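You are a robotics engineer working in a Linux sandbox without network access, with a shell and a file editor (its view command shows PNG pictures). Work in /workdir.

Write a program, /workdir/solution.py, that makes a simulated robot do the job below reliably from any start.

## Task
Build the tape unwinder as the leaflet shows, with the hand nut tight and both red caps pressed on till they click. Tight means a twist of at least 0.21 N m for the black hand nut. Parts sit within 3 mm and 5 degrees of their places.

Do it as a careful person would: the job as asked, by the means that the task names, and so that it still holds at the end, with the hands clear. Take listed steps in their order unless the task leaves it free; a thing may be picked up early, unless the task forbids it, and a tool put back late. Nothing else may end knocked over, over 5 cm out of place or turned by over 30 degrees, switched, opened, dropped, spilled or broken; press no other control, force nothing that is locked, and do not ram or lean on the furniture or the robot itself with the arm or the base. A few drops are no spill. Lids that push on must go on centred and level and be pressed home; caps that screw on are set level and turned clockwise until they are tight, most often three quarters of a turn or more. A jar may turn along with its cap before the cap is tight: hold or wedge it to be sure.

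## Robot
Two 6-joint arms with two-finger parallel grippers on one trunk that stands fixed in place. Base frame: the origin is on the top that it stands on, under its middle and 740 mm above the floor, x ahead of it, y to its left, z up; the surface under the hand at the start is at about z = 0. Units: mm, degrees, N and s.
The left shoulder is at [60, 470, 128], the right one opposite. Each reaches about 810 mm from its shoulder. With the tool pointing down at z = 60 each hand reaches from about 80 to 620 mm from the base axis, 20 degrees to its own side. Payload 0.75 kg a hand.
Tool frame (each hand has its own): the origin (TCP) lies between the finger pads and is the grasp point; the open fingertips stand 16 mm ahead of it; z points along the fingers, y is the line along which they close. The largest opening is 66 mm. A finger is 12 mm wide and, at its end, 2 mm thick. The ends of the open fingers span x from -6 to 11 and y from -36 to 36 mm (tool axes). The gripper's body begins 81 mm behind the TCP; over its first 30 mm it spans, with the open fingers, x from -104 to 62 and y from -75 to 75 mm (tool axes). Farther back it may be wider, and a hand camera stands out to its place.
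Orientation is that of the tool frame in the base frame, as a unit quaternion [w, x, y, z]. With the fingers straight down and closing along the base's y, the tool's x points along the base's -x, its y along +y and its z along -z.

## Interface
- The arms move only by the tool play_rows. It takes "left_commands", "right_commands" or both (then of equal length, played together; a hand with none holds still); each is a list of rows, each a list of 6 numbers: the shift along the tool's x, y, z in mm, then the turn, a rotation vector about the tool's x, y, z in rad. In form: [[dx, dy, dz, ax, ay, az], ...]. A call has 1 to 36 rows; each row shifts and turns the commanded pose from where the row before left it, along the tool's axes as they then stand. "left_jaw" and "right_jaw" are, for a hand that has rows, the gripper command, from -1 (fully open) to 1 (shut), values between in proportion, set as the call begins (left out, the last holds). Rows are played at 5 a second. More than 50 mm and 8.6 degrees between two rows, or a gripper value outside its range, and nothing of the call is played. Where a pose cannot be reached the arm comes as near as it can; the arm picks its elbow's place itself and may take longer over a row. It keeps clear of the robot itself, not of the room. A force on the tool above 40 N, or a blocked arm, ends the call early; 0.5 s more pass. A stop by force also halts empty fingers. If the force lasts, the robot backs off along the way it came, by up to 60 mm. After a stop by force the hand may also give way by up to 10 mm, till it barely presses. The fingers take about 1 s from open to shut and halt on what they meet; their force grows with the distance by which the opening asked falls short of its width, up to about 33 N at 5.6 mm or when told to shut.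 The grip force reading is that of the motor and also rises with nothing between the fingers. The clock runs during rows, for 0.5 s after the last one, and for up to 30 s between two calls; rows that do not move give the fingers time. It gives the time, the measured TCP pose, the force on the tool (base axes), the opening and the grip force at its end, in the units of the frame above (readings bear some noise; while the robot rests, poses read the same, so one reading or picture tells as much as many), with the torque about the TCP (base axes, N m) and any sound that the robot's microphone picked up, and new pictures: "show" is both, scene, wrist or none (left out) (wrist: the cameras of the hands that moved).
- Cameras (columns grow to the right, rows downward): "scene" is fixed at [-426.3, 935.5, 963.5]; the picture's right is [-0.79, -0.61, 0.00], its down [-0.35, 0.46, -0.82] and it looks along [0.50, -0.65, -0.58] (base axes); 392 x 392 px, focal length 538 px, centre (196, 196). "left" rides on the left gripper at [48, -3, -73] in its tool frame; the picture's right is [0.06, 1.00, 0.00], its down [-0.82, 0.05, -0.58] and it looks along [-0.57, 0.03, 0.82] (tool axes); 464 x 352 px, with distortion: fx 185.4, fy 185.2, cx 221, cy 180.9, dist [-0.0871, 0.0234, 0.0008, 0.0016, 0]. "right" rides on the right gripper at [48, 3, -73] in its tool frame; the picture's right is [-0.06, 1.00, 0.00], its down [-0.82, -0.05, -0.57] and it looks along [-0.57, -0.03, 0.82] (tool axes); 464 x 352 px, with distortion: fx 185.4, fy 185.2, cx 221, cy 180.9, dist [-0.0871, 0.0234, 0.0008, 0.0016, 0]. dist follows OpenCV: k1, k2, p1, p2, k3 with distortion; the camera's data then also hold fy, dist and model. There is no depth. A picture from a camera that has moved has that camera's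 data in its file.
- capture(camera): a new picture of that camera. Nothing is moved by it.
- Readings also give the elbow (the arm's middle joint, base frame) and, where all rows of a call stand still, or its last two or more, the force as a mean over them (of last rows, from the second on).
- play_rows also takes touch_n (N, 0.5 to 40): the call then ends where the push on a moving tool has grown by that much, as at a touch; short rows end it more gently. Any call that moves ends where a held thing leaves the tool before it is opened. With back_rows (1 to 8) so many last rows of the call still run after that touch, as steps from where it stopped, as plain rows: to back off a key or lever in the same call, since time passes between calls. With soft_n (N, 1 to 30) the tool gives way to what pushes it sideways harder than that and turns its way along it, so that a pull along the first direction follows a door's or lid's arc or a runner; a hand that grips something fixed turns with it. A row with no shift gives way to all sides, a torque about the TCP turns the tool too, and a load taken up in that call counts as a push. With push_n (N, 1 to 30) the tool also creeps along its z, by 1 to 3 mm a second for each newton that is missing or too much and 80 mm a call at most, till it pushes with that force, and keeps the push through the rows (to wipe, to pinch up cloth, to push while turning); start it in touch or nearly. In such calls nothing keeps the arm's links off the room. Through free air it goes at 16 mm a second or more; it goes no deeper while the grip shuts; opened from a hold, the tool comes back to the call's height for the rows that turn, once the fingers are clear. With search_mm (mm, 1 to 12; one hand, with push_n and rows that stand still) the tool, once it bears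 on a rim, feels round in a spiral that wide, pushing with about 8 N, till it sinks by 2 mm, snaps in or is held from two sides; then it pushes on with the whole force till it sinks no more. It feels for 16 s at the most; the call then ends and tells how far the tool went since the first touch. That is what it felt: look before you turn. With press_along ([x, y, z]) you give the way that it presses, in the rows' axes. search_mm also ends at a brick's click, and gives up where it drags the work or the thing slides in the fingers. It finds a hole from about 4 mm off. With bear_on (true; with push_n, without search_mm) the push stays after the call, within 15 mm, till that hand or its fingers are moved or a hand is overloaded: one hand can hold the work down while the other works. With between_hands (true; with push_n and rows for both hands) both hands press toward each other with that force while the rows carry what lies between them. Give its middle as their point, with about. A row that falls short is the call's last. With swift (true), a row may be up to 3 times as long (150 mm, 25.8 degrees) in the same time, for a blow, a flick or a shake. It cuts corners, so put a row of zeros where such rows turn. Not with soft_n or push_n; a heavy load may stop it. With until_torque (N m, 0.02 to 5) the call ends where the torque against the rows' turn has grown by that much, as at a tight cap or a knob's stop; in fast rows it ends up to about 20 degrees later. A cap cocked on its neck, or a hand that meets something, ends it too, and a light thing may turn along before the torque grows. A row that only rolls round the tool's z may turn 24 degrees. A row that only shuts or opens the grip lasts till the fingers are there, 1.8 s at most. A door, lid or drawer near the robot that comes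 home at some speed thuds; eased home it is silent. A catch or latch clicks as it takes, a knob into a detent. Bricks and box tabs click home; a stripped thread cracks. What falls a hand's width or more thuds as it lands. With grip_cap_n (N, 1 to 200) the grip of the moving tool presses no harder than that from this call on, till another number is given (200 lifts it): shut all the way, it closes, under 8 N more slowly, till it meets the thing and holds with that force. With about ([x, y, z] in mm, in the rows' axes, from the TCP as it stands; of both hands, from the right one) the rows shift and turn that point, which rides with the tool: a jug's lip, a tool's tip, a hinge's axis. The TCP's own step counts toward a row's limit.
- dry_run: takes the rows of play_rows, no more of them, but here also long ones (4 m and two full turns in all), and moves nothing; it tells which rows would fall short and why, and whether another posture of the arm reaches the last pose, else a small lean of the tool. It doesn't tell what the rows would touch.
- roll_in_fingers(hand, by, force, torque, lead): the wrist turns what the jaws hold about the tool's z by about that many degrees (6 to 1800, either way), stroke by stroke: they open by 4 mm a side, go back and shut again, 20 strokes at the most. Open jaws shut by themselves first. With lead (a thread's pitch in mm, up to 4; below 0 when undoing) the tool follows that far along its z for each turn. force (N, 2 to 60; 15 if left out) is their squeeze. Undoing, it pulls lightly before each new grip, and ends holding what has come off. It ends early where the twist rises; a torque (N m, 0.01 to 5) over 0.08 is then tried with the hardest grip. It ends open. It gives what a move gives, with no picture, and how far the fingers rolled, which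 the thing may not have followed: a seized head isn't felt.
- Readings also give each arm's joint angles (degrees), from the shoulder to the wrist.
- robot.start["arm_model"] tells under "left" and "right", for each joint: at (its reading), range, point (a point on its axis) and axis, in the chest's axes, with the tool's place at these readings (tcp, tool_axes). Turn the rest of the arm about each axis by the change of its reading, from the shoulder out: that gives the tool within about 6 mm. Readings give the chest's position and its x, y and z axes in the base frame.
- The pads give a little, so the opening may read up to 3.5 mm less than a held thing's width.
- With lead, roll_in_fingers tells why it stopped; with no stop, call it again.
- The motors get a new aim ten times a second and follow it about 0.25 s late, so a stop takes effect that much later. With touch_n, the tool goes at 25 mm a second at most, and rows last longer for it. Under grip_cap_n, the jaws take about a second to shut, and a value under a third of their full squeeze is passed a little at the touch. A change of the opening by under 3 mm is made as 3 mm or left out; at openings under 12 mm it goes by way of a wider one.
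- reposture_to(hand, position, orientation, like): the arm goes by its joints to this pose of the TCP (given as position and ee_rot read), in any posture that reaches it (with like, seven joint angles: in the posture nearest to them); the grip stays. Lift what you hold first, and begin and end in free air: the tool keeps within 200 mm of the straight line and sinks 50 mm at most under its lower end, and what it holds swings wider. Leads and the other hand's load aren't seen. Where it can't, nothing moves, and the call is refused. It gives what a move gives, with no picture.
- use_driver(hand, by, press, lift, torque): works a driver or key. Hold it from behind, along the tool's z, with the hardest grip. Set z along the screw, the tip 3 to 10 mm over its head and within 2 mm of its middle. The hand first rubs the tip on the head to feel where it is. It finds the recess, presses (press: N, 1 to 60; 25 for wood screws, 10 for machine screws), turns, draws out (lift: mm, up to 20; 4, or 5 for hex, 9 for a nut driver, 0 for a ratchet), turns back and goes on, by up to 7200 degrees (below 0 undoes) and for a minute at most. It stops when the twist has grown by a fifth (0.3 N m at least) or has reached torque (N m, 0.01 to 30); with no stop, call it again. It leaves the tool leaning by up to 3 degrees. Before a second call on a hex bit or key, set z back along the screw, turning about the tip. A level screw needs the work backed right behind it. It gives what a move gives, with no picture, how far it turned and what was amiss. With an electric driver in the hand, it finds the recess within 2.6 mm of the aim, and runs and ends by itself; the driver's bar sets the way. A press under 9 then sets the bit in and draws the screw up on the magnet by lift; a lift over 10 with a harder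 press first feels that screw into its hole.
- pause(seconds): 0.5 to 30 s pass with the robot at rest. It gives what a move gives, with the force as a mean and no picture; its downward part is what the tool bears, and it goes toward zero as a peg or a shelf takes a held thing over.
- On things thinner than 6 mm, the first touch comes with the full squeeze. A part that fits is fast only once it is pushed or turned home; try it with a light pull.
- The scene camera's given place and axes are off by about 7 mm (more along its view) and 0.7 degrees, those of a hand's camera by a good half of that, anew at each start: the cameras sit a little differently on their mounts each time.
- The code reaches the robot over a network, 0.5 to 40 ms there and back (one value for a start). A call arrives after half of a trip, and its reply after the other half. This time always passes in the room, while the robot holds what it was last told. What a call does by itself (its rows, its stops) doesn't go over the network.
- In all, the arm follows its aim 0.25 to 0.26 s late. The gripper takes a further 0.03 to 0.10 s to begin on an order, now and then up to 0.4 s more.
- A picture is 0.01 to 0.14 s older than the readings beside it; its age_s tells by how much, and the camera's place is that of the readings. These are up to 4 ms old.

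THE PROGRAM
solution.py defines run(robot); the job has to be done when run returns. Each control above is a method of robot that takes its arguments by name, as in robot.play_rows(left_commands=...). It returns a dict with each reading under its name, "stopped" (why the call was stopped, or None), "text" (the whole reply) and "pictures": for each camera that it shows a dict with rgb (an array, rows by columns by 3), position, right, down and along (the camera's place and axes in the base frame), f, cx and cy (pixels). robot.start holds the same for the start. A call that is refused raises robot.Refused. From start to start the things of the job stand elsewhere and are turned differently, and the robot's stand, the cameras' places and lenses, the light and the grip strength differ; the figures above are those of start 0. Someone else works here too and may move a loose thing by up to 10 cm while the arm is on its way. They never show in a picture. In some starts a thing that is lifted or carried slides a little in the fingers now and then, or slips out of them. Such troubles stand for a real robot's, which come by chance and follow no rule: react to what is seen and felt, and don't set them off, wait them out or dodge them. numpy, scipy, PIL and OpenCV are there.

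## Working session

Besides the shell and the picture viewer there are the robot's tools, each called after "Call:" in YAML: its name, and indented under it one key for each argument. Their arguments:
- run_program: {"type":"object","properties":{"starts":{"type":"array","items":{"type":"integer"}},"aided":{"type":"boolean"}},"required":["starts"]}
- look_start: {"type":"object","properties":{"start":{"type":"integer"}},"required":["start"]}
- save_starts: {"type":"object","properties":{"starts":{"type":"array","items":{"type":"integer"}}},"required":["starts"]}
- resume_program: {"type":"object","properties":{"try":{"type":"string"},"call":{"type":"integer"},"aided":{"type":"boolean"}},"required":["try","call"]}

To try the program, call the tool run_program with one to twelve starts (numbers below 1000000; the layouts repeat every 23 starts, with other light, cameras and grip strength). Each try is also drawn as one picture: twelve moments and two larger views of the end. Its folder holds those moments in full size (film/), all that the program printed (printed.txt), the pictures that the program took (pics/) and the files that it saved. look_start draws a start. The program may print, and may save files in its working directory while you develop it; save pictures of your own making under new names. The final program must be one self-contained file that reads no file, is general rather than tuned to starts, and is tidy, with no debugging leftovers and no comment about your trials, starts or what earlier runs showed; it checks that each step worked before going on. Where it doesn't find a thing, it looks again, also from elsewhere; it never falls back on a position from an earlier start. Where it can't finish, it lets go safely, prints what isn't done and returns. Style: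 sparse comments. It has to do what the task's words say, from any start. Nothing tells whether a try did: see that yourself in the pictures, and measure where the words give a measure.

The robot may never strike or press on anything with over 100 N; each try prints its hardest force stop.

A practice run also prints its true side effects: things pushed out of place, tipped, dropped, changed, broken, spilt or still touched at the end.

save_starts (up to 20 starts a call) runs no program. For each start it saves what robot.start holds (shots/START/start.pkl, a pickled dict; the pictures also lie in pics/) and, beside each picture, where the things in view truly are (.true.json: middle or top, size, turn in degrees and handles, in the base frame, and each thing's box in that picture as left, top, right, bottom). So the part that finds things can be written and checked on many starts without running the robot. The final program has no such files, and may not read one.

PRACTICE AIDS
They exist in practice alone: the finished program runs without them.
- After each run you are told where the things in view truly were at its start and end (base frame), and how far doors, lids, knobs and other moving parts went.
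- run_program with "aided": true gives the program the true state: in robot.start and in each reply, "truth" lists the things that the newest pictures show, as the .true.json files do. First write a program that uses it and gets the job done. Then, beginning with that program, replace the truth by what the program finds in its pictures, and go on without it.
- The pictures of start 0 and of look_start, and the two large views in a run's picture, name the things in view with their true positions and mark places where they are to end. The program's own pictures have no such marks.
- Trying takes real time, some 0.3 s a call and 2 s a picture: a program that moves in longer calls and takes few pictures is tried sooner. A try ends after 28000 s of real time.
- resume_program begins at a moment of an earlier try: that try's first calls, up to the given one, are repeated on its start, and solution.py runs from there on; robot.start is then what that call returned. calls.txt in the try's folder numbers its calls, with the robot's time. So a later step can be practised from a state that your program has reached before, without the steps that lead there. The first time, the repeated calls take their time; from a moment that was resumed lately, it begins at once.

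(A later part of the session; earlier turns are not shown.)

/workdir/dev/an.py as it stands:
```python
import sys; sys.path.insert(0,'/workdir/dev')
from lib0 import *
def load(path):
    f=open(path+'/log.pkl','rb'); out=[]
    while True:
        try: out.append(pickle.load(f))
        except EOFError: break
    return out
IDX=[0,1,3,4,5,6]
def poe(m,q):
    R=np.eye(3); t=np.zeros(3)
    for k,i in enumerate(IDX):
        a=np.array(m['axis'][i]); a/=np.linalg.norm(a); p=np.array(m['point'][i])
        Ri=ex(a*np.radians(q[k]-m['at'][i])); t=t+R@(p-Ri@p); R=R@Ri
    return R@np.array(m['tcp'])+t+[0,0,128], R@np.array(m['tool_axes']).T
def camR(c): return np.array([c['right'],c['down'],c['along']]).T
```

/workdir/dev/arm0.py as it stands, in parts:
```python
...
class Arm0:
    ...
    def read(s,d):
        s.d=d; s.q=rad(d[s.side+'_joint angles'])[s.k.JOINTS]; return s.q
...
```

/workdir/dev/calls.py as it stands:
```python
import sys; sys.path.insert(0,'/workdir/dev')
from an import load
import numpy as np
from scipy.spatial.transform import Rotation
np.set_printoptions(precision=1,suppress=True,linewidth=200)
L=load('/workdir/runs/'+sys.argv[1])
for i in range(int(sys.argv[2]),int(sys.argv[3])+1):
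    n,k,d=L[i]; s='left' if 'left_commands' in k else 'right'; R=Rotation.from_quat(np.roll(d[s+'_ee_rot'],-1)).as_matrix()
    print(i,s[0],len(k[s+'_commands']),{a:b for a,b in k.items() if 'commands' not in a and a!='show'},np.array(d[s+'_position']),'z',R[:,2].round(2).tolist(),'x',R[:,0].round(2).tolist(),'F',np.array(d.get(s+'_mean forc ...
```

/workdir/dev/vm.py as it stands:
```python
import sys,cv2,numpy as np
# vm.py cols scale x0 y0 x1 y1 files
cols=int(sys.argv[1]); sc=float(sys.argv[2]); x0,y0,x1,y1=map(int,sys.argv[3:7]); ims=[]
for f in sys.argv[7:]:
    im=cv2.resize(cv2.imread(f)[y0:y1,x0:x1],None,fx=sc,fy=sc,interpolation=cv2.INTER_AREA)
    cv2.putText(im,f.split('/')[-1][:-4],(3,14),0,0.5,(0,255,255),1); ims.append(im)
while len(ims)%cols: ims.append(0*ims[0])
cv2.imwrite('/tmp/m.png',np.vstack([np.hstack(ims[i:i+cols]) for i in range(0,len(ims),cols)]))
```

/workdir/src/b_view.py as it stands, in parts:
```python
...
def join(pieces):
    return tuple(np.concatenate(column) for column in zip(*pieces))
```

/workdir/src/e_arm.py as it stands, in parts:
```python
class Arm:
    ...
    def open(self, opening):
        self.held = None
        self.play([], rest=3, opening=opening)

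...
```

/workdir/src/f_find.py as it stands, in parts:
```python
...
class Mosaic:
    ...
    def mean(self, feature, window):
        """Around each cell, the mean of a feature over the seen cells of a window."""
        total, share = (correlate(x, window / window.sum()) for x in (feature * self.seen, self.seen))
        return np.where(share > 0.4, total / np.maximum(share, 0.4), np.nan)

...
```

```bash
cd /workdir && sed -n '87,175p' runs/018_start49/log.txt | cut -c1-260; ls runs/018_start49 | tr '\n' ' '
```

```text
 242  ===== hand nut t=746 real=1097 cpu=151
 246    search *0.68 [ 237.98 -249.61   19.  ] tilt 0.0 [([238.0, -249.0, 17.0], 0)]
 246   pick right cost 0.4 hold pitch 0 tool tilt 0 hold [ 2.   0.  22.5] goal [269.2   34.81 101.  ]
 248    settle 1 miss [ 0.05  0.35 -0.7 ] 0.6
 252    lower gap -1.3: 12(-0.1,0.1)f4 4(0.7,1.1)f4 -1(-0.2,0.3)f4
 254    hold [ 1.72 -0.02 19.93] [ 0.01  0.   -1.  ] moved [ 0.03 -0.03 -0.18] 0.2 score 0.45>0.45 [([234.0, -252.0, 39.0], 1)]
 254   width 28.2
 256     hold [ 1.8  -0.01 19.83] [ 0.01 -0.   -1.  ] moved [ 0.09  0.01 -0.1 ] 0.4 score 0.39>0.39 [([273.0, 35.0, 147.0], 0)]
 256     base True [-0.2   0.95] -0.04 score 0.51 n 199
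 266     settle 10 miss [0.14 0.36 2.4 ] 0.4
 267     hold [ 1.7  -0.01 20.08] [ 0.   -0.01 -1.  ] moved [-0.1  -0.    0.25] 0.4 score 0.41>0.41 [([269.0, 37.0, 123.0], 1)]
 267     base True [-0.51  0.24] -0.03 score 0.53 n 154
 274    lower gap 2.6: 3(0.2,-0.5)f1 3(0.2,-0.3)f6 3(0.2,-0.4)f8 3(0.2,-0.3)f11 3(0.2,-0.2)f12 3(0.2,-0.2)f10 3(0.1,-0.0)f15
 275    SEEK [0.4, 1.4, -3.0] [ 0.27 -2.91 11.59]
 276    hold [ 5.57  0.06 15.35] [-0.05  0.01 -1.  ] moved [ 3.87  0.07 -4.73] 3.4 score 0.18>0.38 [([269.0, 36.0, 110.0], 0)]
 277    SEEK [0.4, 1.2, -2.0] [ 3.59 -2.34 11.47]
 278    hold [ 5.59  0.06 14.43] [-0.04  0.01 -1.  ] moved [ 0.01  0.   -0.92] 1.0 score 0.25>0.35 [([269.0, 36.0, 110.0], 0)]
 284    base True [ 0.22 -0.62] 0.29 score 0.51 n 792
 284   inspect None [([229.0, 41.0, 75.0], 180)]
 284    TROUBLE in locate the hand nut was not found
 305    search 
 305    search nut0.29 nut*0.45 nut0.31 nut0.35 nut0.29 nut0.41 nut0.29 roller*0.72 roller0.42 roller*0.69 cap0.55 cap0.58 cap*0.58 cap*0.55
 305   survey: base [261.7   -3.72   0.  ] -100.1 boards 2; guide roller [454 -70  17] 0; guide roller [ 331 -171   25] 0; red cap [ 451 -352   18] 0; red cap [ 254 -379   18] 0; hand nut [505 -61   9] 48
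 308    base True [-0.01 -0.43] 0.22 score 0.51 n 795
 308   inspect None [([229.0, 41.0, 75.0], 180)]
 312    search 0.39 0.31 0.29 *0.40 [ 514.2  -156.24   11.54] tilt 86.9 [([229.0, 41.0, 75.0], 180)]
 315    search 0.33 0.30 *0.41 0.27 0.38 0.30 0.26 0.38 [511.95 -64.87  13.92] tilt 88.0 [([229.0, 41.0, 75.0], 180)]
 318    search *0.44 0.42 0.39 0.24 0.35 0.15 [511.15 -64.74  10.6 ] tilt 55.7 [([229.0, 41.0, 75.0], 180)]
 321    base True [ 0.05 -0.37] 0.10 score 0.54 n 788
 321   inspect None [([229.0, 41.0, 75.0], 180)]
 325    search 0.41 *0.43 0.36 0.34 0.40 [525.81  44.36  18.22] tilt 148.1 [([229.0, 41.0, 75.0], 180)]
 329    search *0.49 0.29 0.40 0.44 0.27 [513.07  44.84  12.77] tilt 134.3 [([229.0, 41.0, 75.0], 180)]
 331    base True [-0.09 -0.29] -0.03 score 0.54 n 807
 331   inspect None [([229.0, 41.0, 75.0], 180)]
 334    search *0.34 0.29 0.29 [506.13  48.32  11.54] tilt 48.3 [([229.0, 41.0, 75.0], 180)]
 336    base True [ 0.11 -0.07] 0.04 score 0.53 n 795
 336   inspect None [([229.0, 41.0, 75.0], 180)]
 339    search 0.35 *0.37 0.33 0.30 0.27 0.35 0.33 [515.68 -69.08  13.55] tilt 47.3 [([229.0, 41.0, 75.0], 180)]
 343    search 0.30 0.36 0.35 0.32 0.34 0.30 0.38 *0.38 [ 400.86 -153.46   13.18] tilt 41.8 [([229.0, 41.0, 75.0], 180)]
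 346    search 0.24 *0.40 0.35 [ 507.19 -143.82    8.15] tilt 32.5 [([229.0, 41.0, 75.0], 180)]
 349    search *0.43 0.25 0.23 0.35 0.18 0.34 0.41 [ 506.95 -141.     10.04] tilt 46.8 [([229.0, 41.0, 75.0], 180)]
 352    base True [0.04 0.04] -0.00 score 0.55 n 794
 352   inspect None [([229.0, 41.0, 75.0], 180)]
 356    search 0.28 0.33 0.19 0.33 0.10 0.35 *0.35 0.18 [ 618.18 -194.56   20.2 ] tilt 69.0 [([229.0, 41.0, 75.0], 180)]
 359    search 0.26 *0.32 0.29 0.23 0.24 0.26 0.26 0.20 [ 513.37 -146.56   10.99] tilt 59.2 [([229.0, 41.0, 75.0], 180)]
 362    search 0.33 0.29 0.26 *0.36 0.29 0.27 [511.88 -61.36   9.96] tilt 88.8 [([229.0, 41.0, 75.0], 180)]
 365    search *0.40 0.27 0.29 0.38 [503.19 -65.9   11.78] tilt 45.3 [([229.0, 41.0, 75.0], 180)]
 368    base True [-0.14  0.09] 0.01 score 0.53 n 800
 368   inspect None [([229.0, 41.0, 75.0], 180)]
 372    search 0.45 0.35 0.32 0.38 *0.50 [ 511.08 -109.53   13.13] tilt 58.2 [([229.0, 41.0, 75.0], 180)]
 375    search 0.32 *0.40 0.25 0.25 [ 547.93 -170.27   14.87] tilt 75.5 [([229.0, 41.0, 75.0], 180)]
 378    search 0.28 *0.40 0.31 0.35 0.35 0.31 [ 513.94 -154.75   10.03] tilt 58.3 [([229.0, 41.0, 75.0], 180)]
 381    search *0.44 0.35 0.13 0.31 0.27 0.39 0.42 [ 502.88 -145.58   11.27] tilt 45.0 [([229.0, 41.0, 75.0], 180)]
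 384    base True [ 0.08 -0.04] 0.01 score 0.54 n 797
 384   inspect None [([229.0, 41.0, 75.0], 180)]
 388    search 0.34 0.25 0.17 0.08 *0.35 0.32 0.34 [ 511.51 -131.36   13.96] tilt 43.9 [([229.0, 41.0, 75.0], 180)]
 391    base True [ 0.14 -0.09] 0.04 score 0.54 n 798
 391   inspect None [([229.0, 41.0, 75.0], 180)]
 395    search *0.49 0.26 0.13 0.22 0.39 0.39 0.34 0.26 [ 509.18 -125.38   15.55] tilt 52.9 [([229.0, 41.0, 75.0], 180)]
 398    base True [-0.01 -0.07] -0.06 score 0.56 n 795
 398   inspect None [([229.0, 41.0, 75.0], 180)]
 402    search 0.38 0.20 0.32 *0.40 0.24 0.28 [ 512.92 -147.42   12.05] tilt 46.9 [([229.0, 41.0, 75.0], 180)]
 405    search *0.41 0.36 0.30 0.37 0.31 0.32 0.24 [ 509.21 -156.54   16.68] tilt 54.1 [([229.0, 41.0, 75.0], 180)]
 408    base True [-0.1  -0.01] -0.01 score 0.53 n 800
 408   inspect None [([229.0, 41.0, 75.0], 180)]
 412    search 0.36 0.28 *0.38 0.36 0.33 0.35 [ 522.53 -129.83    8.74] tilt 45.0 [([229.0, 41.0, 75.0], 180)]
 415    search *0.38 0.29 0.35 0.28 0.35 0.33 [ 512.35 -123.96   11.58] tilt 53.9 [([229.0, 41.0, 75.0], 180)]
 418    base True [-0.15  0.16] 0.00 score 0.53 n 798
 418   inspect None [([229.0, 41.0, 75.0], 180)]
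 422    search 0.37 0.24 0.21 0.37 *0.38 0.31 0.23 0.18 [ 510.95 -144.16   10.85] tilt 133.0 [([229.0, 41.0, 75.0], 180)]
 425    search *0.39 0.24 0.24 0.35 0.18 0.36 0.35 [ 503.49 -140.77   10.32] tilt 49.0 [([229.0, 41.0, 75.0], 180)]
 428    base True [-0.01  0.01] -0.01 score 0.55 n 805
 428   inspect None [([229.0, 41.0, 75.0], 180)]
 432    search *0.41 0.23 0.34 0.39 0.39 0.38 0.17 [ 502.1  -145.04   12.08] tilt 46.6 [([229.0, 41.0, 75.0], 180)]
 432   TROUBLE in fit hand nut: there is no way to take the hand nut
 433  END t=1925 real=2975 cpu=705 left 5
calls.txt film film.png log.pkl log.txt pics printed.txt solution.py state071.pkl state106.pkl state142.pkl state178.pkl state242.pkl v038_see.jpg v047_held.jpg v049_held.jpg v053_held.jpg v071_insp0.jpg v071_insp1.jpg v074_see.jpg v083_held.jpg v085_held.jpg v090_held.jpg v106_insp0.jpg v106_insp1.jpg v109_see.jpg v118_held.jpg v120_held.jpg v126_held.jpg v142_insp0.jpg v142_insp1.jpg v146_see.jpg v155_held.jpg v157_held.jpg v165_held.jpg v178_insp0.jpg v178_insp1.jpg v182_see.jpg v185_see.jpg v188_see.jpg v191_see.jpg v217_see.jpg v225_held.jpg v227_held.jpg v233_held.jpg v242_insp0.jpg v242_insp1.jpg v246_see.jpg v254_held.jpg v256_held.jpg v267_held.jpg v276_held.jpg v278_held.jpg v284_insp0.jpg v284_insp1.jpg v308_insp0.jpg v308_insp1.jpg v312_see.jpg v315_see.jpg v318_see.jpg v321_insp0.jpg v321_insp1.jpg v325_see.jpg v329_see.jpg v331_insp0.jpg v331_insp1.jpg v334_see.jpg v336_insp0.jpg v336_insp1.jpg v339_see.jpg v343_see.jpg v346_see.jpg v349_see.jpg v352_insp0.jpg v352_insp1.jpg v356_see.jpg v359_see.jpg v362_see.jpg v365_see.jpg v368_insp0.jpg v368_insp1.jpg v372_see.jpg v375_see.jpg v378_see.jpg v381_see.jpg v384_insp0.jpg v384_insp1.jpg v388_see.jpg v391_insp0.jpg v391_insp1.jpg v395_see.jpg v398_insp0.jpg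 v398_insp1.jpg v402_see.jpg v405_see.jpg v408_insp0.jpg v408_insp1.jpg v412_see.jpg v415_see.jpg v418_insp0.jpg v418_insp1.jpg v422_see.jpg v425_see.jpg v428_insp0.jpg v428_insp1.jpg v432_see.jpg 
```

```bash
cd /workdir && python3 dev/calls.py 018_start49 255 282 120; cd runs/018_start49; python3 ../../dev/vm.py 2 0.7 300 200 1200 900 v267_held.jpg v276_held.jpg v278_held.jpg v284_insp0.jpg
```

```text
255 r 14 {} [273.9  32.6 163.7] z [-0.04, 0.02, -1.0] x [-0.34, -0.94, -0.01] F [ -6.2 -13.2  -4.2] M [0.25, -0.14, -0.01] w 28.2 q [ 66.  44.  34.   3. 102.  -4.] 
256 r 1 {} [273.9  32.7 163.8] z [-0.04, 0.02, -1.0] x [-0.34, -0.94, -0.01] F [ -7.5 -16.6  -5.6] M [0.22, -0.11, -0.01] w 28.2 q [ 66.  44.  33.   3. 102.  -4.] 
257 r 10 {} [271.4  35.1 134.2] z [-0.05, 0.0, -1.0] x [-0.34, -0.94, 0.01] F [ 6.4 14.1  9.1] M [-0.29, 0.21, -0.02] w 28.2 q [66. 44. 39.  3. 97. -4.] 
258 r 10 {} [270.   34.5 127.2] z [-0.05, -0.0, -1.0] x [-0.34, -0.94, 0.02] F [ 9.3 19.5  2.7] M [-0.21, 0.34, -0.01] w 28.2 q [66. 44. 41.  2. 96. -3.] 
259 r 10 {} [270.5  34.6 134.6] z [-0.05, 0.01, -1.0] x [-0.34, -0.94, 0.01] F [ 9.4 20.1  4.5] M [-0.22, 0.2, 0.03] w 28.2 q [66. 44. 40.  3. 97. -4.] 
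260 r 10 {} [269.7  33.8 134.4] z [-0.05, 0.01, -1.0] x [-0.34, -0.94, 0.01] F [ 9.2 21.3  3.2] M [-0.21, 0.19, -0.03] w 28.2 q [66. 44. 41.  2. 96. -4.] 
261 r 10 {} [270.4  34.3 144.9] z [-0.04, 0.02, -1.0] x [-0.34, -0.94, -0.0] F [ 0.9  1.4 -0.4] M [0.05, 0.07, -0.04] w 28.2 q [66. 44. 39.  3. 98. -4.] 
262 r 10 {} [270.6  34.5 135.7] z [-0.04, 0.01, -1.0] x [-0.34, -0.94, 0.0] F [ 7.6 16.7  3.2] M [-0.22, 0.19, 0.01] w 28.2 q [66. 44. 41.  2. 96. -4.] 
263 r 10 {} [269.5  34.6 139.8] z [-0.05, 0.01, -1.0] x [-0.34, -0.94, 0.0] F [ 6.4 14.4  3.5] M [-0.22, 0.19, -0.01] w 28.2 q [66. 43. 40.  3. 97. -3.] 
264 r 10 {} [269.5  34.  136.8] z [-0.05, 0.01, -1.0] x [-0.34, -0.94, 0.01] F [ 6.8 15.3  3.3] M [-0.23, 0.2, 0.02] w 28.2 q [66. 43. 41.  3. 96. -4.] 
265 r 10 {} [270.9  33.1 137.7] z [-0.05, 0.01, -1.0] x [-0.34, -0.94, 0.01] F [ 7.2 16.4  3.4] M [-0.18, 0.19, -0.01] w 28.2 q [66. 43. 40.  3. 97. -4.] 
266 r 10 {} [270.2  34.4 140.2] z [-0.04, 0.02, -1.0] x [-0.34, -0.94, -0.0] F [ 5.7 12.6  3.8] M [-0.2, 0.18, 0.01] w 28.2 q [66. 43. 40.  3. 97. -4.] 
267 r 1 {} [270.2  34.4 140.1] z [-0.04, 0.02, -1.0] x [-0.34, -0.94, -0.0] F [ 5.4 11.7  3.7] M [-0.19, 0.2, 0.0] w 28.2 q [66. 43. 40.  3. 97. -4.] 
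268 r 8 {} [269.7  34.1 127.8] z [-0.05, 0.01, -1.0] x [-0.34, -0.94, 0.01] F [ 7.  15.6  1.1] M [-0.28, 0.27, -0.01] w 28.2 q [66. 43. 42.  3. 95. -4.] 
269 r 5 {} [269.7  34.2 127.8] z [-0.04, 0.01, -1.0] x [-0.34, -0.94, 0.0] F [ 7.4 16.3  6.4] M [-0.32, 0.32, -0.07] w 28.2 q [66. 43. 43.  3. 95. -4.] 
270 r 5 {} [269.6  34.1 127.7] z [-0.04, 0.01, -1.0] x [-0.34, -0.94, 0.0] F [ 5.7 14.   8.4] M [-0.31, 0.35, -0.03] w 28.2 q [66. 43. 44.  3. 94. -4.] 
271 r 5 {} [269.6  34.1 127.7] z [-0.04, 0.02, -1.0] x [-0.34, -0.94, -0.01] F [ 5.3 11.6 10.5] M [-0.39, 0.26, -0.01] w 28.2 q [66. 42. 44.  3. 93. -4.] 
272 r 5 {} [269.5  34.1 127.7] z [-0.04, 0.03, -1.0] x [-0.34, -0.94, -0.01] F [ 4.6 10.1 11.8] M [-0.37, 0.24, 0.02] w 28.2 q [66. 42. 45.  3. 93. -4.] 
273 r 5 {} [269.5  34.1 127.6] z [-0.04, 0.03, -1.0] x [-0.34, -0.94, -0.01] F [-0.1 -0.3 10.4] M [-0.27, 0.2, -0.02] w 28.2 q [66. 42. 45.  3. 92. -4.] 
274 r 5 {} [269.4  34.1 127.6] z [-0.03, 0.03, -1.0] x [-0.34, -0.94, -0.02] F [ 3.   5.2 15. ] M [-0.31, 0.21, 0.0] w 28.2 q [66. 41. 46.  3. 92. -4.] 
275 r 3 {'push_n': 8, 'search_mm': 3, 'press_along': [0.01341016238199631, 0.006400696459647391, 0.9998895932200316]} [269.7  35.3 124.8] z [-0.02, 0.04, -1.0] x [-0.36, -0.93, -0.03] F [ 0.3 -2.9 11.6] M [0.17, -0.01, 0.01] w 28.2 q [67. 41. 48.  2. 90. -2.] 
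276 r 1 {} [269.7  35.3 124.7] z [-0.02, 0.04, -1.0] x [-0.36, -0.93, -0.03] F [ -3.7 -18.1  12.7] M [0.16, -0.01, 0.03] w 28.2 q [67. 41. 48.  2. 90. -2.] 
277 r 3 {'push_n': 8, 'search_mm': 3, 'press_along': [0.029745975496385215, 0.015381198317691924, 0.9994391405583836]} [270.   36.6 122.7] z [-0.01, 0.04, -1.0] x [-0.38, -0.92, -0.03] F [ 3.6 -2.3 11.5] M [0.17, -0.1, 0.02] w 28.2 q [67. 41. 47.  2. 90. -1.] 
278 r 1 {} [270.   36.6 122.7] z [-0.01, 0.04, -1.0] x [-0.38, -0.92, -0.03] F [ -1.5 -19.1  10.4] M [0.15, -0.08, 0.02] w 28.2 q [67. 41. 47.  2. 90. -1.] 
279 r 5 {} [270.1  36.6 122.6] z [-0.01, 0.03, -1.0] x [-0.38, -0.92, -0.03] F [ -1.1 -19.3   6.6] M [0.21, -0.08, 0.02] w 28.2 q [67. 42. 47.  2. 90. -1.] 
280 r 3 {'right_jaw': -0.36363636363636354} [261.6  41.  113. ] z [-0.02, 0.02, -1.0] x [-0.37, -0.93, -0.02] F [ 2.9 -4.5  3.7] M [-0.35, -0.11, 0.03] w 45.8 q [68. 42. 47.  1. 90. -0.] 
281 r 9 {} [243.7  47.3 154.7] z [-0.03, 0.01, -1.0] x [-0.33, -0.94, -0.0] F [ -4.5 -11.   -4.6] M [0.24, -0.15, -0.04] w 45.2 q [ 70.  45.  35.   2. 100.  -0.] 
282 r 24 {} [ 319.6 -469.8  250.2] z [-0.02, 0.08, -1.0] x [-1.0, 0.04, 0.02] F [6.9 0.1 2.5] M [-0.11, -0.24, -0.02] w 45.2 q [ -3. -18. 104.   4.  95.  -1.] 
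```

View /tmp/m.png

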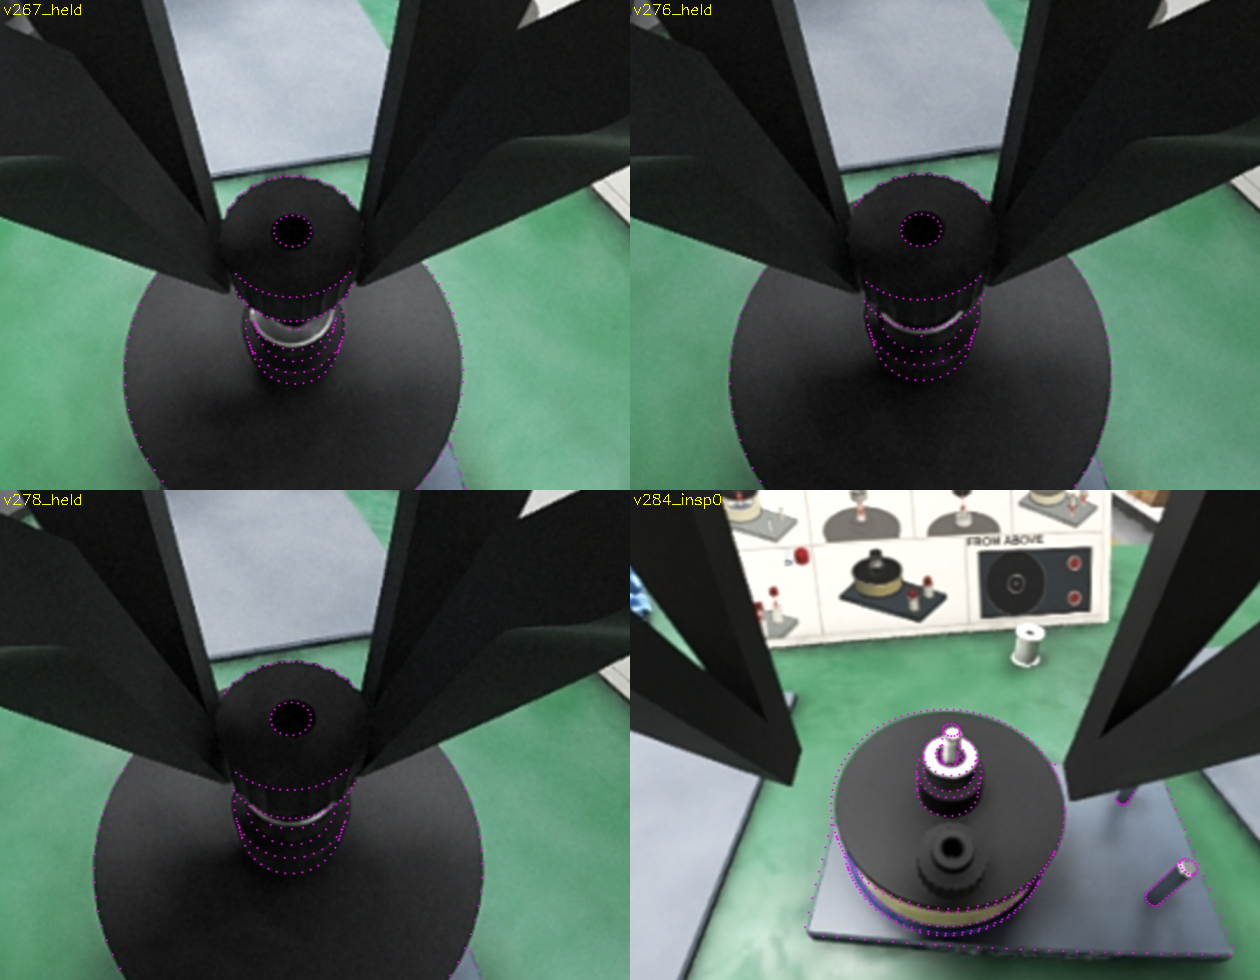

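```bash
cd /workdir && awk '/===== hand nut/{f=1} f' runs/018_start73/log.txt | head -90 | cut -c1-230
```

```text
 236  ===== hand nut t=663 real=960 cpu=78
 239    search *0.73 [447.75 -54.19  10.67] tilt 0.0 [([456.0, -58.0, 9.0], 0)]
 239   pick right cost 1.0 hold pitch 0 tool tilt 0 hold [ 2.   0.  22.5] goal [283.8  -36.13 100.99]
 243    settle 3 miss [-0.62  0.77 -0.66] 0.3
 247    lower gap -0.2: 13(0.5,1.6)f3 5(0.4,1.0)f3 -0(0.5,0.8)f3
 249    hold [ 1.86 -0.04 19.95] [ 0.01  0.01 -1.  ] moved [-0.69 -0.02 -0.03] 0.7 score 0.31>0.49 [([454.0, -60.0, 26.0], 1)]
 249   width 28.3
 251     hold [ 1.7  -0.11 20.01] [ 0.02  0.01 -1.  ] moved [-0.16 -0.06  0.06] 0.4 score 0.47>0.48 [([295.0, -37.0, 139.0], 1)]
 251     base True [-0.32 -0.3 ] -0.18 score 0.58 n 185
 256     settle 5 miss [-0.11  0.45  0.63] 0.3
 257     hold [ 1.63 -0.08 20.04] [ 0.02  0.01 -1.  ] moved [-0.06  0.03  0.03] 0.4 score 0.45>0.45 [([292.0, -37.0, 122.0], 1)]
 257     base True [-0.1   0.14] 0.02 score 0.58 n 153
 260    lower gap 1.6: 5(-0.6,0.3)f3 2(-0.4,-0.0)f12 2(-0.3,-0.0)f12
 265    base True [0.24 0.16] 0.14 score 0.61 n 831
 265   inspect (array([0.36, 0.57, 7.99]), 'tilt 2.6 score 0.60') [([292.0, -37.0, 110.0], 0)]
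 273    settle 7 miss [-0.05 -0.01  0.32] 0.2
 276    lower gap -1.6: 13(-0.4,1.2)f4 6(-0.6,1.0)f3 -2(-1.1,0.3)f3
 277    roll -149 q -150 M 0.01 w 44.0 at [ -1.64  -0.39 118.68] 
 280    roll 300 q 150 M 0.04 w 28.6 at [ -0.26  -0.   121.4 ] 
 282    roll -300 q -150 M 0.0 w 41.6 at [ -0.66  -0.   120.9 ] 
 284    roll 300 q 150 M 0.06 w 28.6 at [ -0.18   0.81 120.27] 
 286    roll -300 q -149 M -0.01 w 42.5 at [  0.14  -0.09 120.3 ] 
 288    roll 300 q 150 M 0.04 w 28.4 at [ -0.2    1.71 120.67] 
 290    roll -300 q -149 M -0.04 w 42.4 at [ -0.25   0.01 120.32] 
 292    roll 300 q 150 M 0.05 w 28.7 at [ -0.27   0.62 119.29] 
 294    roll -300 q -150 M 0.03 w 41.8 at [ -0.46   0.31 119.19] 
 296    roll 300 q 150 M 0.01 w 28.4 at [ -0.17   0.62 118.99] 
 298    roll -300 q -149 M 0.0 w 42.4 at [  0.43   0.62 120.21] 
 301    roll 300 q 150 M 0.04 w 28.6 at [ -0.17   1.13 118.3 ] 
 303    roll -300 q -150 M -0.05 w 42.5 at [ -0.46   0.53 117.39] 
 305    roll 300 q 150 M 0.05 w 28.6 at [ -0.14  -0.56 117.  ] 
 307    roll -300 q -149 M 0.0 w 41.6 at [  0.06  -0.56 116.6 ] 
 309    roll 300 q -80 M -0.07 w 28.6 at [ -2.37   2.11 117.38] stop
 311    roll 5 q -76 M 0.17 w 28.3 at [ -2.37   2.21 117.38] 
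 312    roll 5 q -72 M 0.17 w 28.3 at [ -2.18   2.31 117.38] 
 313    roll 5 q -67 M 0.22 w 28.3 at [ -2.08   2.51 117.38] 
 314    roll 5 q -62 M 0.26 w 28.3 at [ -1.68   2.53 117.18] 
 315    roll 5 q -57 M 0.27 w 28.4 at [ -1.48   2.63 116.98] 
 316    roll 5 q -52 M 0.3 w 28.4 at [ -1.08   2.44 116.99] 
 317    roll 5 q -47 M 0.34 w 28.4 at [ -0.67   1.94 116.98] 
 318    roll 5 q -42 M 0.22 w 28.4 at [ -0.58   1.74 116.98] 
 319    roll 5 q -37 M 0.2 w 28.3 at [ -0.47   1.65 116.99] 
 320    roll 5 q -32 M 0.27 w 28.2 at [ -0.37   1.54 116.98] 
 321    roll 5 q -27 M 0.25 w 28.2 at [ -0.17   1.25 116.98] 
 322    roll 5 q -22 M 0.24 w 28.2 at [ -0.07   1.05 117.19] 
 323    roll 5 q -17 M 0.28 w 28.1 at [ -0.06   0.64 117.3 ] 
 324    roll 5 q -12 M 0.21 w 28.3 at [ -0.25   0.13 117.4 ] 
 325    roll 5 q -7 M 0.33 w 28.3 at [ -0.44  -0.37 117.31] 
 326    roll 5 q -3 M 0.36 w 28.3 at [ -0.43  -0.37 117.32] 
 327    roll 5 q 3 M 0.25 w 28.4 at [ -0.44  -0.07 117.3 ] 
 328    roll 5 q 8 M 0.24 w 28.4 at [ -0.05   0.54 117.3 ] 
 329    roll 5 q 13 M 0.25 w 28.4 at [  0.04   0.54 117.3 ] 
 330    roll 5 q 18 M 0.23 w 28.3 at [  0.04   0.44 117.3 ] 
 331    roll 5 q 23 M 0.17 w 28.2 at [ -0.25   0.24 117.3 ] 
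 332    roll 5 q 28 M 0.21 w 28.2 at [ -0.15   0.34 117.21] 
 333    roll 5 q 33 M 0.28 w 28.2 at [ -0.15   0.34 117.2 ] 
 334    roll 5 q 38 M 0.22 w 28.2 at [ -0.15   0.34 117.2 ] 
 335    roll 5 q 43 M 0.26 w 28.3 at [ -0.15   0.34 117.2 ] 
 336    roll 5 q 48 M 0.3 w 28.3 at [ -1.04   0.13 117.  ] 
 337    roll 5 q 53 M 0.33 w 28.3 at [ -2.13  -0.09 117.2 ] 
 338    roll 5 q 58 M 0.32 w 28.1 at [ -3.22  -0.   117.1 ] 
 339    roll 5 q 63 M 0.3 w 28.1 at [ -4.51   0.38 117.  ] 
 340    roll 5 q 69 M 0.16 w 27.5 at [ -5.71   0.96 117.2 ] 
 341    roll 5 q 74 M 0.23 w 27.2 at [ -7.01   1.35 117.08] 
 342    roll 5 q 78 M 0.21 w 26.8 at [ -7.83   2.23 117.27] 
 343    roll 5 q 84 M 0.11 w 25.9 at [ -8.85   3.32 117.04] 
 344    roll 5 q 89 M 0.1 w 25.0 at [ -9.66   4.52 116.94] 
 345    roll 5 q 94 M 0.13 w 24.2 at [-10.18   5.81 117.03] 
 346    roll 5 q 99 M 0.09 w 23.0 at [-10.4    7.11 116.92] 
 347     STOPPED stopped in row 3 (right hand): the held thing left the tool; the commanded pose is now the measured one
 347    roll 5 q 104 M -0.01 w 0.0 at [-17.84  11.49 118.37] stop
 348    roll 5 q 109 M 0.05 w 0.0 at [-18.03  11.28 118.37] 
 349    roll 5 q 114 M 0.03 w 0.0 at [-18.03  11.49 118.17] 
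 350    roll 5 q 119 M 0.03 w 0.0 at [-18.23  11.29 118.18] 
 351    roll 5 q 124 M 0.03 w 0.0 at [-18.73  11.68 117.97] 
 352    roll 5 q 129 M -0.01 w 0.0 at [-18.83  11.88 118.08] 
 353    roll 5 q 134 M 0.03 w 0.0 at [-18.93  11.88 118.08] 
 354    roll 5 q 139 M 0.01 w 0.0 at [-19.13  11.98 117.87] 
 355    roll 5 q 144 M -0.01 w 0.0 at [-19.12  11.78 117.88] 
 356    roll 5 q 149 M -0.03 w 0.0 at [-19.22  11.58 117.87] 
 357    roll 5 q 154 M -0.03 w 0.0 at [-19.12  11.68 117.88] 
 358    roll 5 q 159 M 0.0 w 0.0 at [-19.03  11.88 117.67] 
 360    roll -310 q -149 M -0.27 w 38.8 at [ 21.47 -11.78 119.96] 
 364    TROUBLE in tighten the hand nut was not gripped
 366    base False [0. 0.] 0.00 score 0.09 n 828
 366    TROUBLE in inspect the base has been moved
 388    search 
 388    search nut0.50 nut*0.42 nut0.36 nut0.32 nut0.37 nut0.25 nut0.35 roller*0.74 roller*0.73 cap*0.58 cap*0.53
 388   survey: base [289.6  -46.91   0.  ] -101.4 boards 2; guide roller [ 403 -222   16] 0; guide roller [441  29  17] 0; red cap [ 460 -163    9] 0; red cap [ 265 -474   15] 0; hand nut [268 599  19] 18
 390    base True [-0.   -0.46] 0.10 score 0.61 n 859
```

```bash
cd /workdir && awk '/===== hand nut/{f=1} f' runs/018_start83/log.txt | head -75 | cut -c1-230; tail -8 runs/018_start83/log.txt | cut -c1-250
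```

```text
 220  ===== hand nut t=588 real=915 cpu=81
 224    search *0.72 [ 358.71 -129.32   19.36] tilt 0.0 [([358.0, -128.0, 17.0], 0)]
 224   pick right cost 2.3 hold pitch 15 tool tilt 15 hold [ 4.98  0.   22.11] goal [259.96 109.47 100.99]
 228    settle 3 miss [ 0.   -0.8   0.42] 0.2
 232    lower gap -0.5: 13(-0.9,-0.7)f4 5(-0.1,0.2)f4 -1(-0.1,0.6)f4
 234    hold [ 4.83 -0.1  21.68] [-0.24  0.01 -0.97] moved [-0.54 -0.09  0.86] 0.5 score 0.61>0.66 [([353.0, -131.0, 33.0], 2)]
 234   width 28.1
 234     TROUBLE in bring the hand nut is not held so that it can be put there
 234     TROUBLE in bring the hand nut is not held so that it can be put there
 236    hold [ 4.47 -0.12 22.12] [-0.23  0.01 -0.97] moved [-0.36 -0.01  0.44] 0.4 score 0.68>0.69 [([219.0, -276.0, 69.0], 1)]
 237    settle 1 miss [-0.07  0.7  -0.22] 0.2
 239    lower gap 3.2: 7(-0.5,-0.1)f4 3(-0.2,0.1)f25
 242   set_down -> None
 245    base True [-0.22 -0.2 ] -0.14 score 0.62 n 796
 245   inspect None [([211.0, -283.0, 17.0], 0)]
 249    search *0.69 [ 210.83 -284.13   19.56] tilt 0.0 [([211.0, -283.0, 17.0], 0)]
 249   pick right cost 2.3 hold pitch 15 tool tilt 15 hold [ 4.98  0.   22.11] goal [259.83 109.26 100.99]
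 251    settle 1 miss [ 0.51 -0.23  0.38] 0.4
 255    lower gap -1.2: 13(0.8,0.4)f4 4(0.2,0.6)f4 -1(-0.1,0.0)f5
 257    hold [ 3.93 -0.03 21.3 ] [-0.23  0.   -0.97] moved [-0.72 -0.02  0.87] 0.9 score 0.63>0.67 [([207.0, -287.0, 41.0], 1)]
 257   width 28.1
 257     TROUBLE in bring the hand nut is not held so that it can be put there
 257     TROUBLE in bring the hand nut is not held so that it can be put there
 257     TROUBLE in bring the hand nut is not held so that it can be put there
 259    hold [ 3.67 -0.07 21.61] [-0.23  0.   -0.97] moved [-0.27 -0.03  0.3 ] 0.3 score 0.66>0.67 [([175.0, -285.0, 68.0], 1)]
 260    settle 1 miss [0.8  0.48 1.05] 0.3
 262    lower gap 2.2: 7(0.3,-0.3)f4 2(0.6,0.7)f28
 265   set_down -> None
 268    base True [-0.03 -0.17] -0.00 score 0.61 n 790
 268   inspect None [([170.0, -292.0, 17.0], 0)]
 272    search *0.65 [ 169.36 -292.41   19.53] tilt 0.0 [([170.0, -292.0, 17.0], 0)]
 272   pick right cost 2.7 hold pitch 15 tool tilt 15 hold [-0.98  0.   22.11] goal [259.8  109.09 100.99]
 274    settle 1 miss [-0.64  0.34 -0.26] 0.6
 278    lower gap -0.5: 11(-0.5,0.2)f4 3(0.0,0.7)f4 -0(-0.5,0.3)f4
 280    hold [-1.28 -0.2  19.72] [ 0.35  0.02 -0.94] moved [-0.54 -0.18 -0.81] 5.2 score 0.44>0.54 [([167.0, -295.0, 43.0], 1)]
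 280   width 28.1
 282     hold [-1.05 -0.08 19.12] [ 0.36  0.02 -0.93] moved [ 0.23  0.12 -0.6 ] 0.4 score 0.31>0.36 [([262.0, 110.0, 144.0], 5)]
 282     base True [-0.32 -0.16] -0.13 score 0.65 n 174
 285      TROUBLE in settle something is in the right hand's way
 287    hold [-1.44 -0.14 19.48] [ 0.36  0.03 -0.93] moved [-0.39 -0.06  0.36] 0.4 score 0.49>0.52 [([117.0, -301.0, 55.0], 5)]
 288    settle 1 miss [-0.64  0.14  1.23] 0.3
 290    lower gap 3.4: 6(-0.7,0.2)f4 3(-1.5,0.2)f28
 293   set_down -> None
 296    base True [ 0.25 -0.  ] 0.04 score 0.61 n 796
 296   inspect None [([112.0, -306.0, 9.0], 0)]
 300    search *0.67 [ 111.86 -306.58   11.12] tilt 0.0 [([112.0, -306.0, 9.0], 0)]
 300   pick right cost 2.7 hold pitch 15 tool tilt 15 hold [-0.98  0.   22.11] goal [259.79 108.92 100.99]
 303    settle 2 miss [ 0.23  0.02 -0.29] 0.4
 307    lower gap -0.9: 12(0.6,0.6)f4 5(-0.0,-0.1)f4 -1(0.2,-0.0)f4
 309    hold [-1.03 -0.11 18.46] [ 0.35  0.01 -0.94] moved [ 0.15 -0.12 -1.47] 5.4 score 0.31>0.51 [([111.0, -309.0, 35.0], 1)]
 309   width 27.9
 311     hold [-1.06 -0.21 18.27] [ 0.35  0.02 -0.94] moved [-0.03 -0.11 -0.19] 0.4 score 0.25>0.27 [([258.0, 109.0, 143.0], 5)]
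 311     base True [-0.17  0.32] 0.04 score 0.73 n 106
 319     settle 8 miss [ 0.38 -0.03  1.19] 0.4
 320     hold [ 0.61  0.12 16.63] [ 0.28 -0.   -0.96] moved [ 1.67  0.33 -1.64] 4.4 score 0.23>0.33 [([258.0, 109.0, 122.0], 5)]
 320     base True [ 0.07 -0.24] 0.11 score 0.71 n 104
 323     settle 3 miss [ 0.13 -0.33 -0.34] 0.2
 324     hold [ 6.46  0.25 13.02] [ 0.11  0.01 -0.99] moved [ 5.85  0.13 -3.61] 10.0 score 0.23>0.34 [([257.0, 108.0, 118.0], 1)]
 324     base True [-0.06  0.1 ] -0.14 score 0.72 n 110
 324      TROUBLE in settle a place is out of reach
 324     TROUBLE in bring the hand nut is not held so that it can be put there
 324     TROUBLE in bring the hand nut is not held so that it can be put there
 324     TROUBLE in bring the hand nut is not held so that it can be put there
 324     TROUBLE in bring the hand nut is not held so that it can be put there
 324     TROUBLE in bring the hand nut is not held so that it can be put there
 324     TROUBLE in bring the hand nut is not held so that it can be put there
 327   lower gap 120.3: 120(0.5,0.1)f6 120(0.5,0.0)f10 120(0.5,0.0)f13
 333    base True [ 0.05 -0.18] 0.09 score 0.60 n 803
 333   inspect (array([-0.3 , -0.11,  7.63]), 'tilt 2.1 score 0.51') [([258.0, 108.0, 110.0], 0)]
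 338    settle 4 miss [0.17 0.66 1.66] 0.2
 341    lower gap -0.2: 13(0.3,0.1)f4 5(0.3,0.5)f4 -0(0.3,0.9)f4
 342    roll -150 q 149 M -0.05 w 43.9 at [ -0.72  -0.14 120.66] 
 345    roll 300 q -150 M 0.09 w 28.4 at [ -0.9    0.66 119.74] 
 347    roll -300 q 150 M 0.0 w 42.4 at [ -0.9    0.16 119.44] 
 350    roll 300 q -150 M 0.03 w 28.6 at [ -0.89   0.66 119.31] 
 535   inspect (array([-0.52,  0.41,  2.57]), 'tilt 2.2 score 0.57') [([284.0, -8.0, 57.0], 0), ([220.0, -5.0, 58.0], 0)]
 540    settle 4 miss [-0.22 -0.47 -0.34] 0.0
 542    lower gap -0.9: 2(-0.2,-0.5)f3 -1(-0.2,-0.0)f4
 543    HEARD snap
 545   press -> True
 547    base True [-0.07  0.22] -0.05 score 0.52 n 880
 547   inspect (array([-0.11,  0.37,  1.32]), 'tilt 2.5 score 0.57') [([284.0, -8.0, 57.0], 0), ([220.0, -5.0, 57.0], 0)]
 548  END t=1470 real=2365 cpu=142 left 0
```

```bash
cd /workdir && cat dev/an.py; ls runs | tr '\n' ' '; python3 - <<'E'
import sys,glob,re
sys.path.insert(0,'/workdir/dev')
from an import load
import numpy as np
for r in sorted(glob.glob('/workdir/runs/01[2-8]_*')):
    try: txt=open(r+'/log.txt').read()
    except: continue
    m=re.findall(r'(\d+) +roll (-?\d+) q (-?\d+) M (-?[\d.]+) w ([\d.]+)',txt)
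    if not m: continue
    L=load(r)
    five=[(int(a),float(M)) for a,d,q,M,w in m if d=='5']
    idle=[float(M) for a,d,q,M,w in m if int(d)<-100]
    run=[float(M) for a,d,q,M,w in m if d=='300']
    if not five: continue
    n=five[0][0]; k=L[n][1]; s='left' if 'left_commands' in k else 'right'
    print(r.split('/')[-1],s[0],'grip',L[n][2][s+'_grip_force'],'idle %.3f'%np.mean(idle),'run %.3f'%np.median(run),' '.join('%d'%round(100*x[1]) for x in five[:45]))
print(L[n][2].keys()); print(L[n][2]['text'])
E
```

```text
import sys; sys.path.insert(0,'/workdir/dev')
from lib0 import *
def load(path):
    f=open(path+'/log.pkl','rb'); out=[]
    while True:
        try: out.append(pickle.load(f))
        except EOFError: break
    return out
IDX=[0,1,3,4,5,6]
def poe(m,q):
    R=np.eye(3); t=np.zeros(3)
    for k,i in enumerate(IDX):
        a=np.array(m['axis'][i]); a/=np.linalg.norm(a); p=np.array(m['point'][i])
        Ri=ex(a*np.radians(q[k]-m['at'][i])); t=t+R@(p-Ri@p); R=R@Ri
    return R@np.array(m['tcp'])+t+[0,0,128], R@np.array(m['tool_axes']).T
def camR(c): return np.array([c['right'],c['down'],c['along']]).T
003_start1 004_start1 005_start4 006_start0 006_start2 007_start2 008_start26 008_start29 008_start30 008_start32 008_start33 008_start35 008_start37 008_start39 008_start41 008_start44 008_start45 008_start47 009_start0 009_start1 010_start0 011_start0 012_start0 013_start0 014_start0 015_start0 016_start49 016_start53 016_start58 016_start68 017_start53 018_start49 018_start73 018_start75 018_start78 018_start79 018_start81 018_start83 018_start84 018_start85 018_start87 018_start89 018_start90 015_start0 l grip 31.4 idle 0.005 run 0.040 20 26 26 25 33 44 43
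016_start53 l grip 25.2 idle -0.018 run 0.030 24 25 27 39 37
016_start58 l grip 26.6 idle -0.026 run 0.045 23 20 25 26 30 32 27 26 35 37 44
016_start68 l grip 31.6 idle -0.018 run 0.045 24 25 29 36 42
018_start73 r grip 20.9 idle -0.060 run -0.030 17 17 22 26 27 30 34 22 20 27 25 24 28 21 33 36 25 24 25 23 17 21 28 22 26 30 33 32 30 16 23 21 11 10 13 9 -1 5 3 3 3 -1 3 1 -1
018_start75 l grip 31.5 idle -0.015 run 0.040 14 15 18 24 32 32 36 41
018_start78 l grip 24.6 idle -0.024 run 0.040 21 23 32 29 32 24 31 32 31 25 38 50
018_start79 l grip 20.1 idle -0.020 run 0.060 22 24 32 37 32 34 20 16 34 18 26 17 24 31 34 36
018_start81 l grip 22.3 idle -0.021 run 0.020 22 24 24 29 31 35 29 27 36 39
018_start83 l grip 28.6 idle -0.036 run 0.050 22 24 24 30 32 43 44
018_start84 l grip 25.8 idle -0.007 run 0.040 22 20 27 30 33 35
018_start85 r grip 30.2 idle -0.011 run 0.030 23 33 30 34 34 39 39
018_start87 l grip 30.5 idle -0.010 run 0.030 27 30 33 23 28 35 21 34 32 37 42
018_start89 l grip 33.0 idle -0.015 run 0.035 16 22 22 32 27 28 34 38
018_start90 r grip 31.4 idle 0.001 run 0.050 25 29 34 36
dict_keys(['stopped', 'text', 'time', 'left_position', 'left_ee_rot', 'left_wrist_force', 'left_mean force', 'left_moment', 'left_grip_width', 'left_grip_force', 'left_joint angles', 'left_elbow', 'right_position', 'right_ee_rot', 'right_wrist_force', 'right_mean force', 'right_moment', 'right_grip_width', 'right_grip_force', 'right_joint angles', 'right_elbow', "right joints allow a turn about the tool's z of", 'chest position', 'chest axes', 'truth', 'pictures'])
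time: 929.8
left_position: [327.3, 470.3, 256.9]
left_ee_rot: [0.017, -0.035, 0.999, -0.015]
left_wrist_force: [-0.8, 0.1, -0.3]
left_mean force: [0.16, -0.24, -0.49]
left_moment: [0.0, 0.0, 0.01]
left_grip_width: 40.6
left_grip_force: 0.0
left_joint angles: [-1.4, -18.5, 0.0, 103.7, 1.8, 92.9, 2.7]
left_elbow: [20.9, 469.1, 431.0]
right_position: [303.0, -50.8, 117.2]
right_ee_rot: [0.018, 0.937, -0.347, -0.014]
right_wrist_force: [-2.1, -5.1, -4.4]
right_mean force: [-2.22, -4.91, -4.51]
right_moment: [0.41, -0.19, 0.25]
right_grip_width: 28.1
right_grip_force: 31.4
right_joint angles: [59.4, 28.7, 0.0, 70.2, 1.2, 83.5, -80.1]
right_elbow: [159.9, -301.0, 363.1]
right joints allow a turn about the tool's z of: [250.0, -90.0]
chest position: [-0.0, 0.2, 128.3]
chest axes: [[1.0, 0.0, 0.0], [0.0, 1.0, 0.0], [0.0, 0.0, 1.0]]
```

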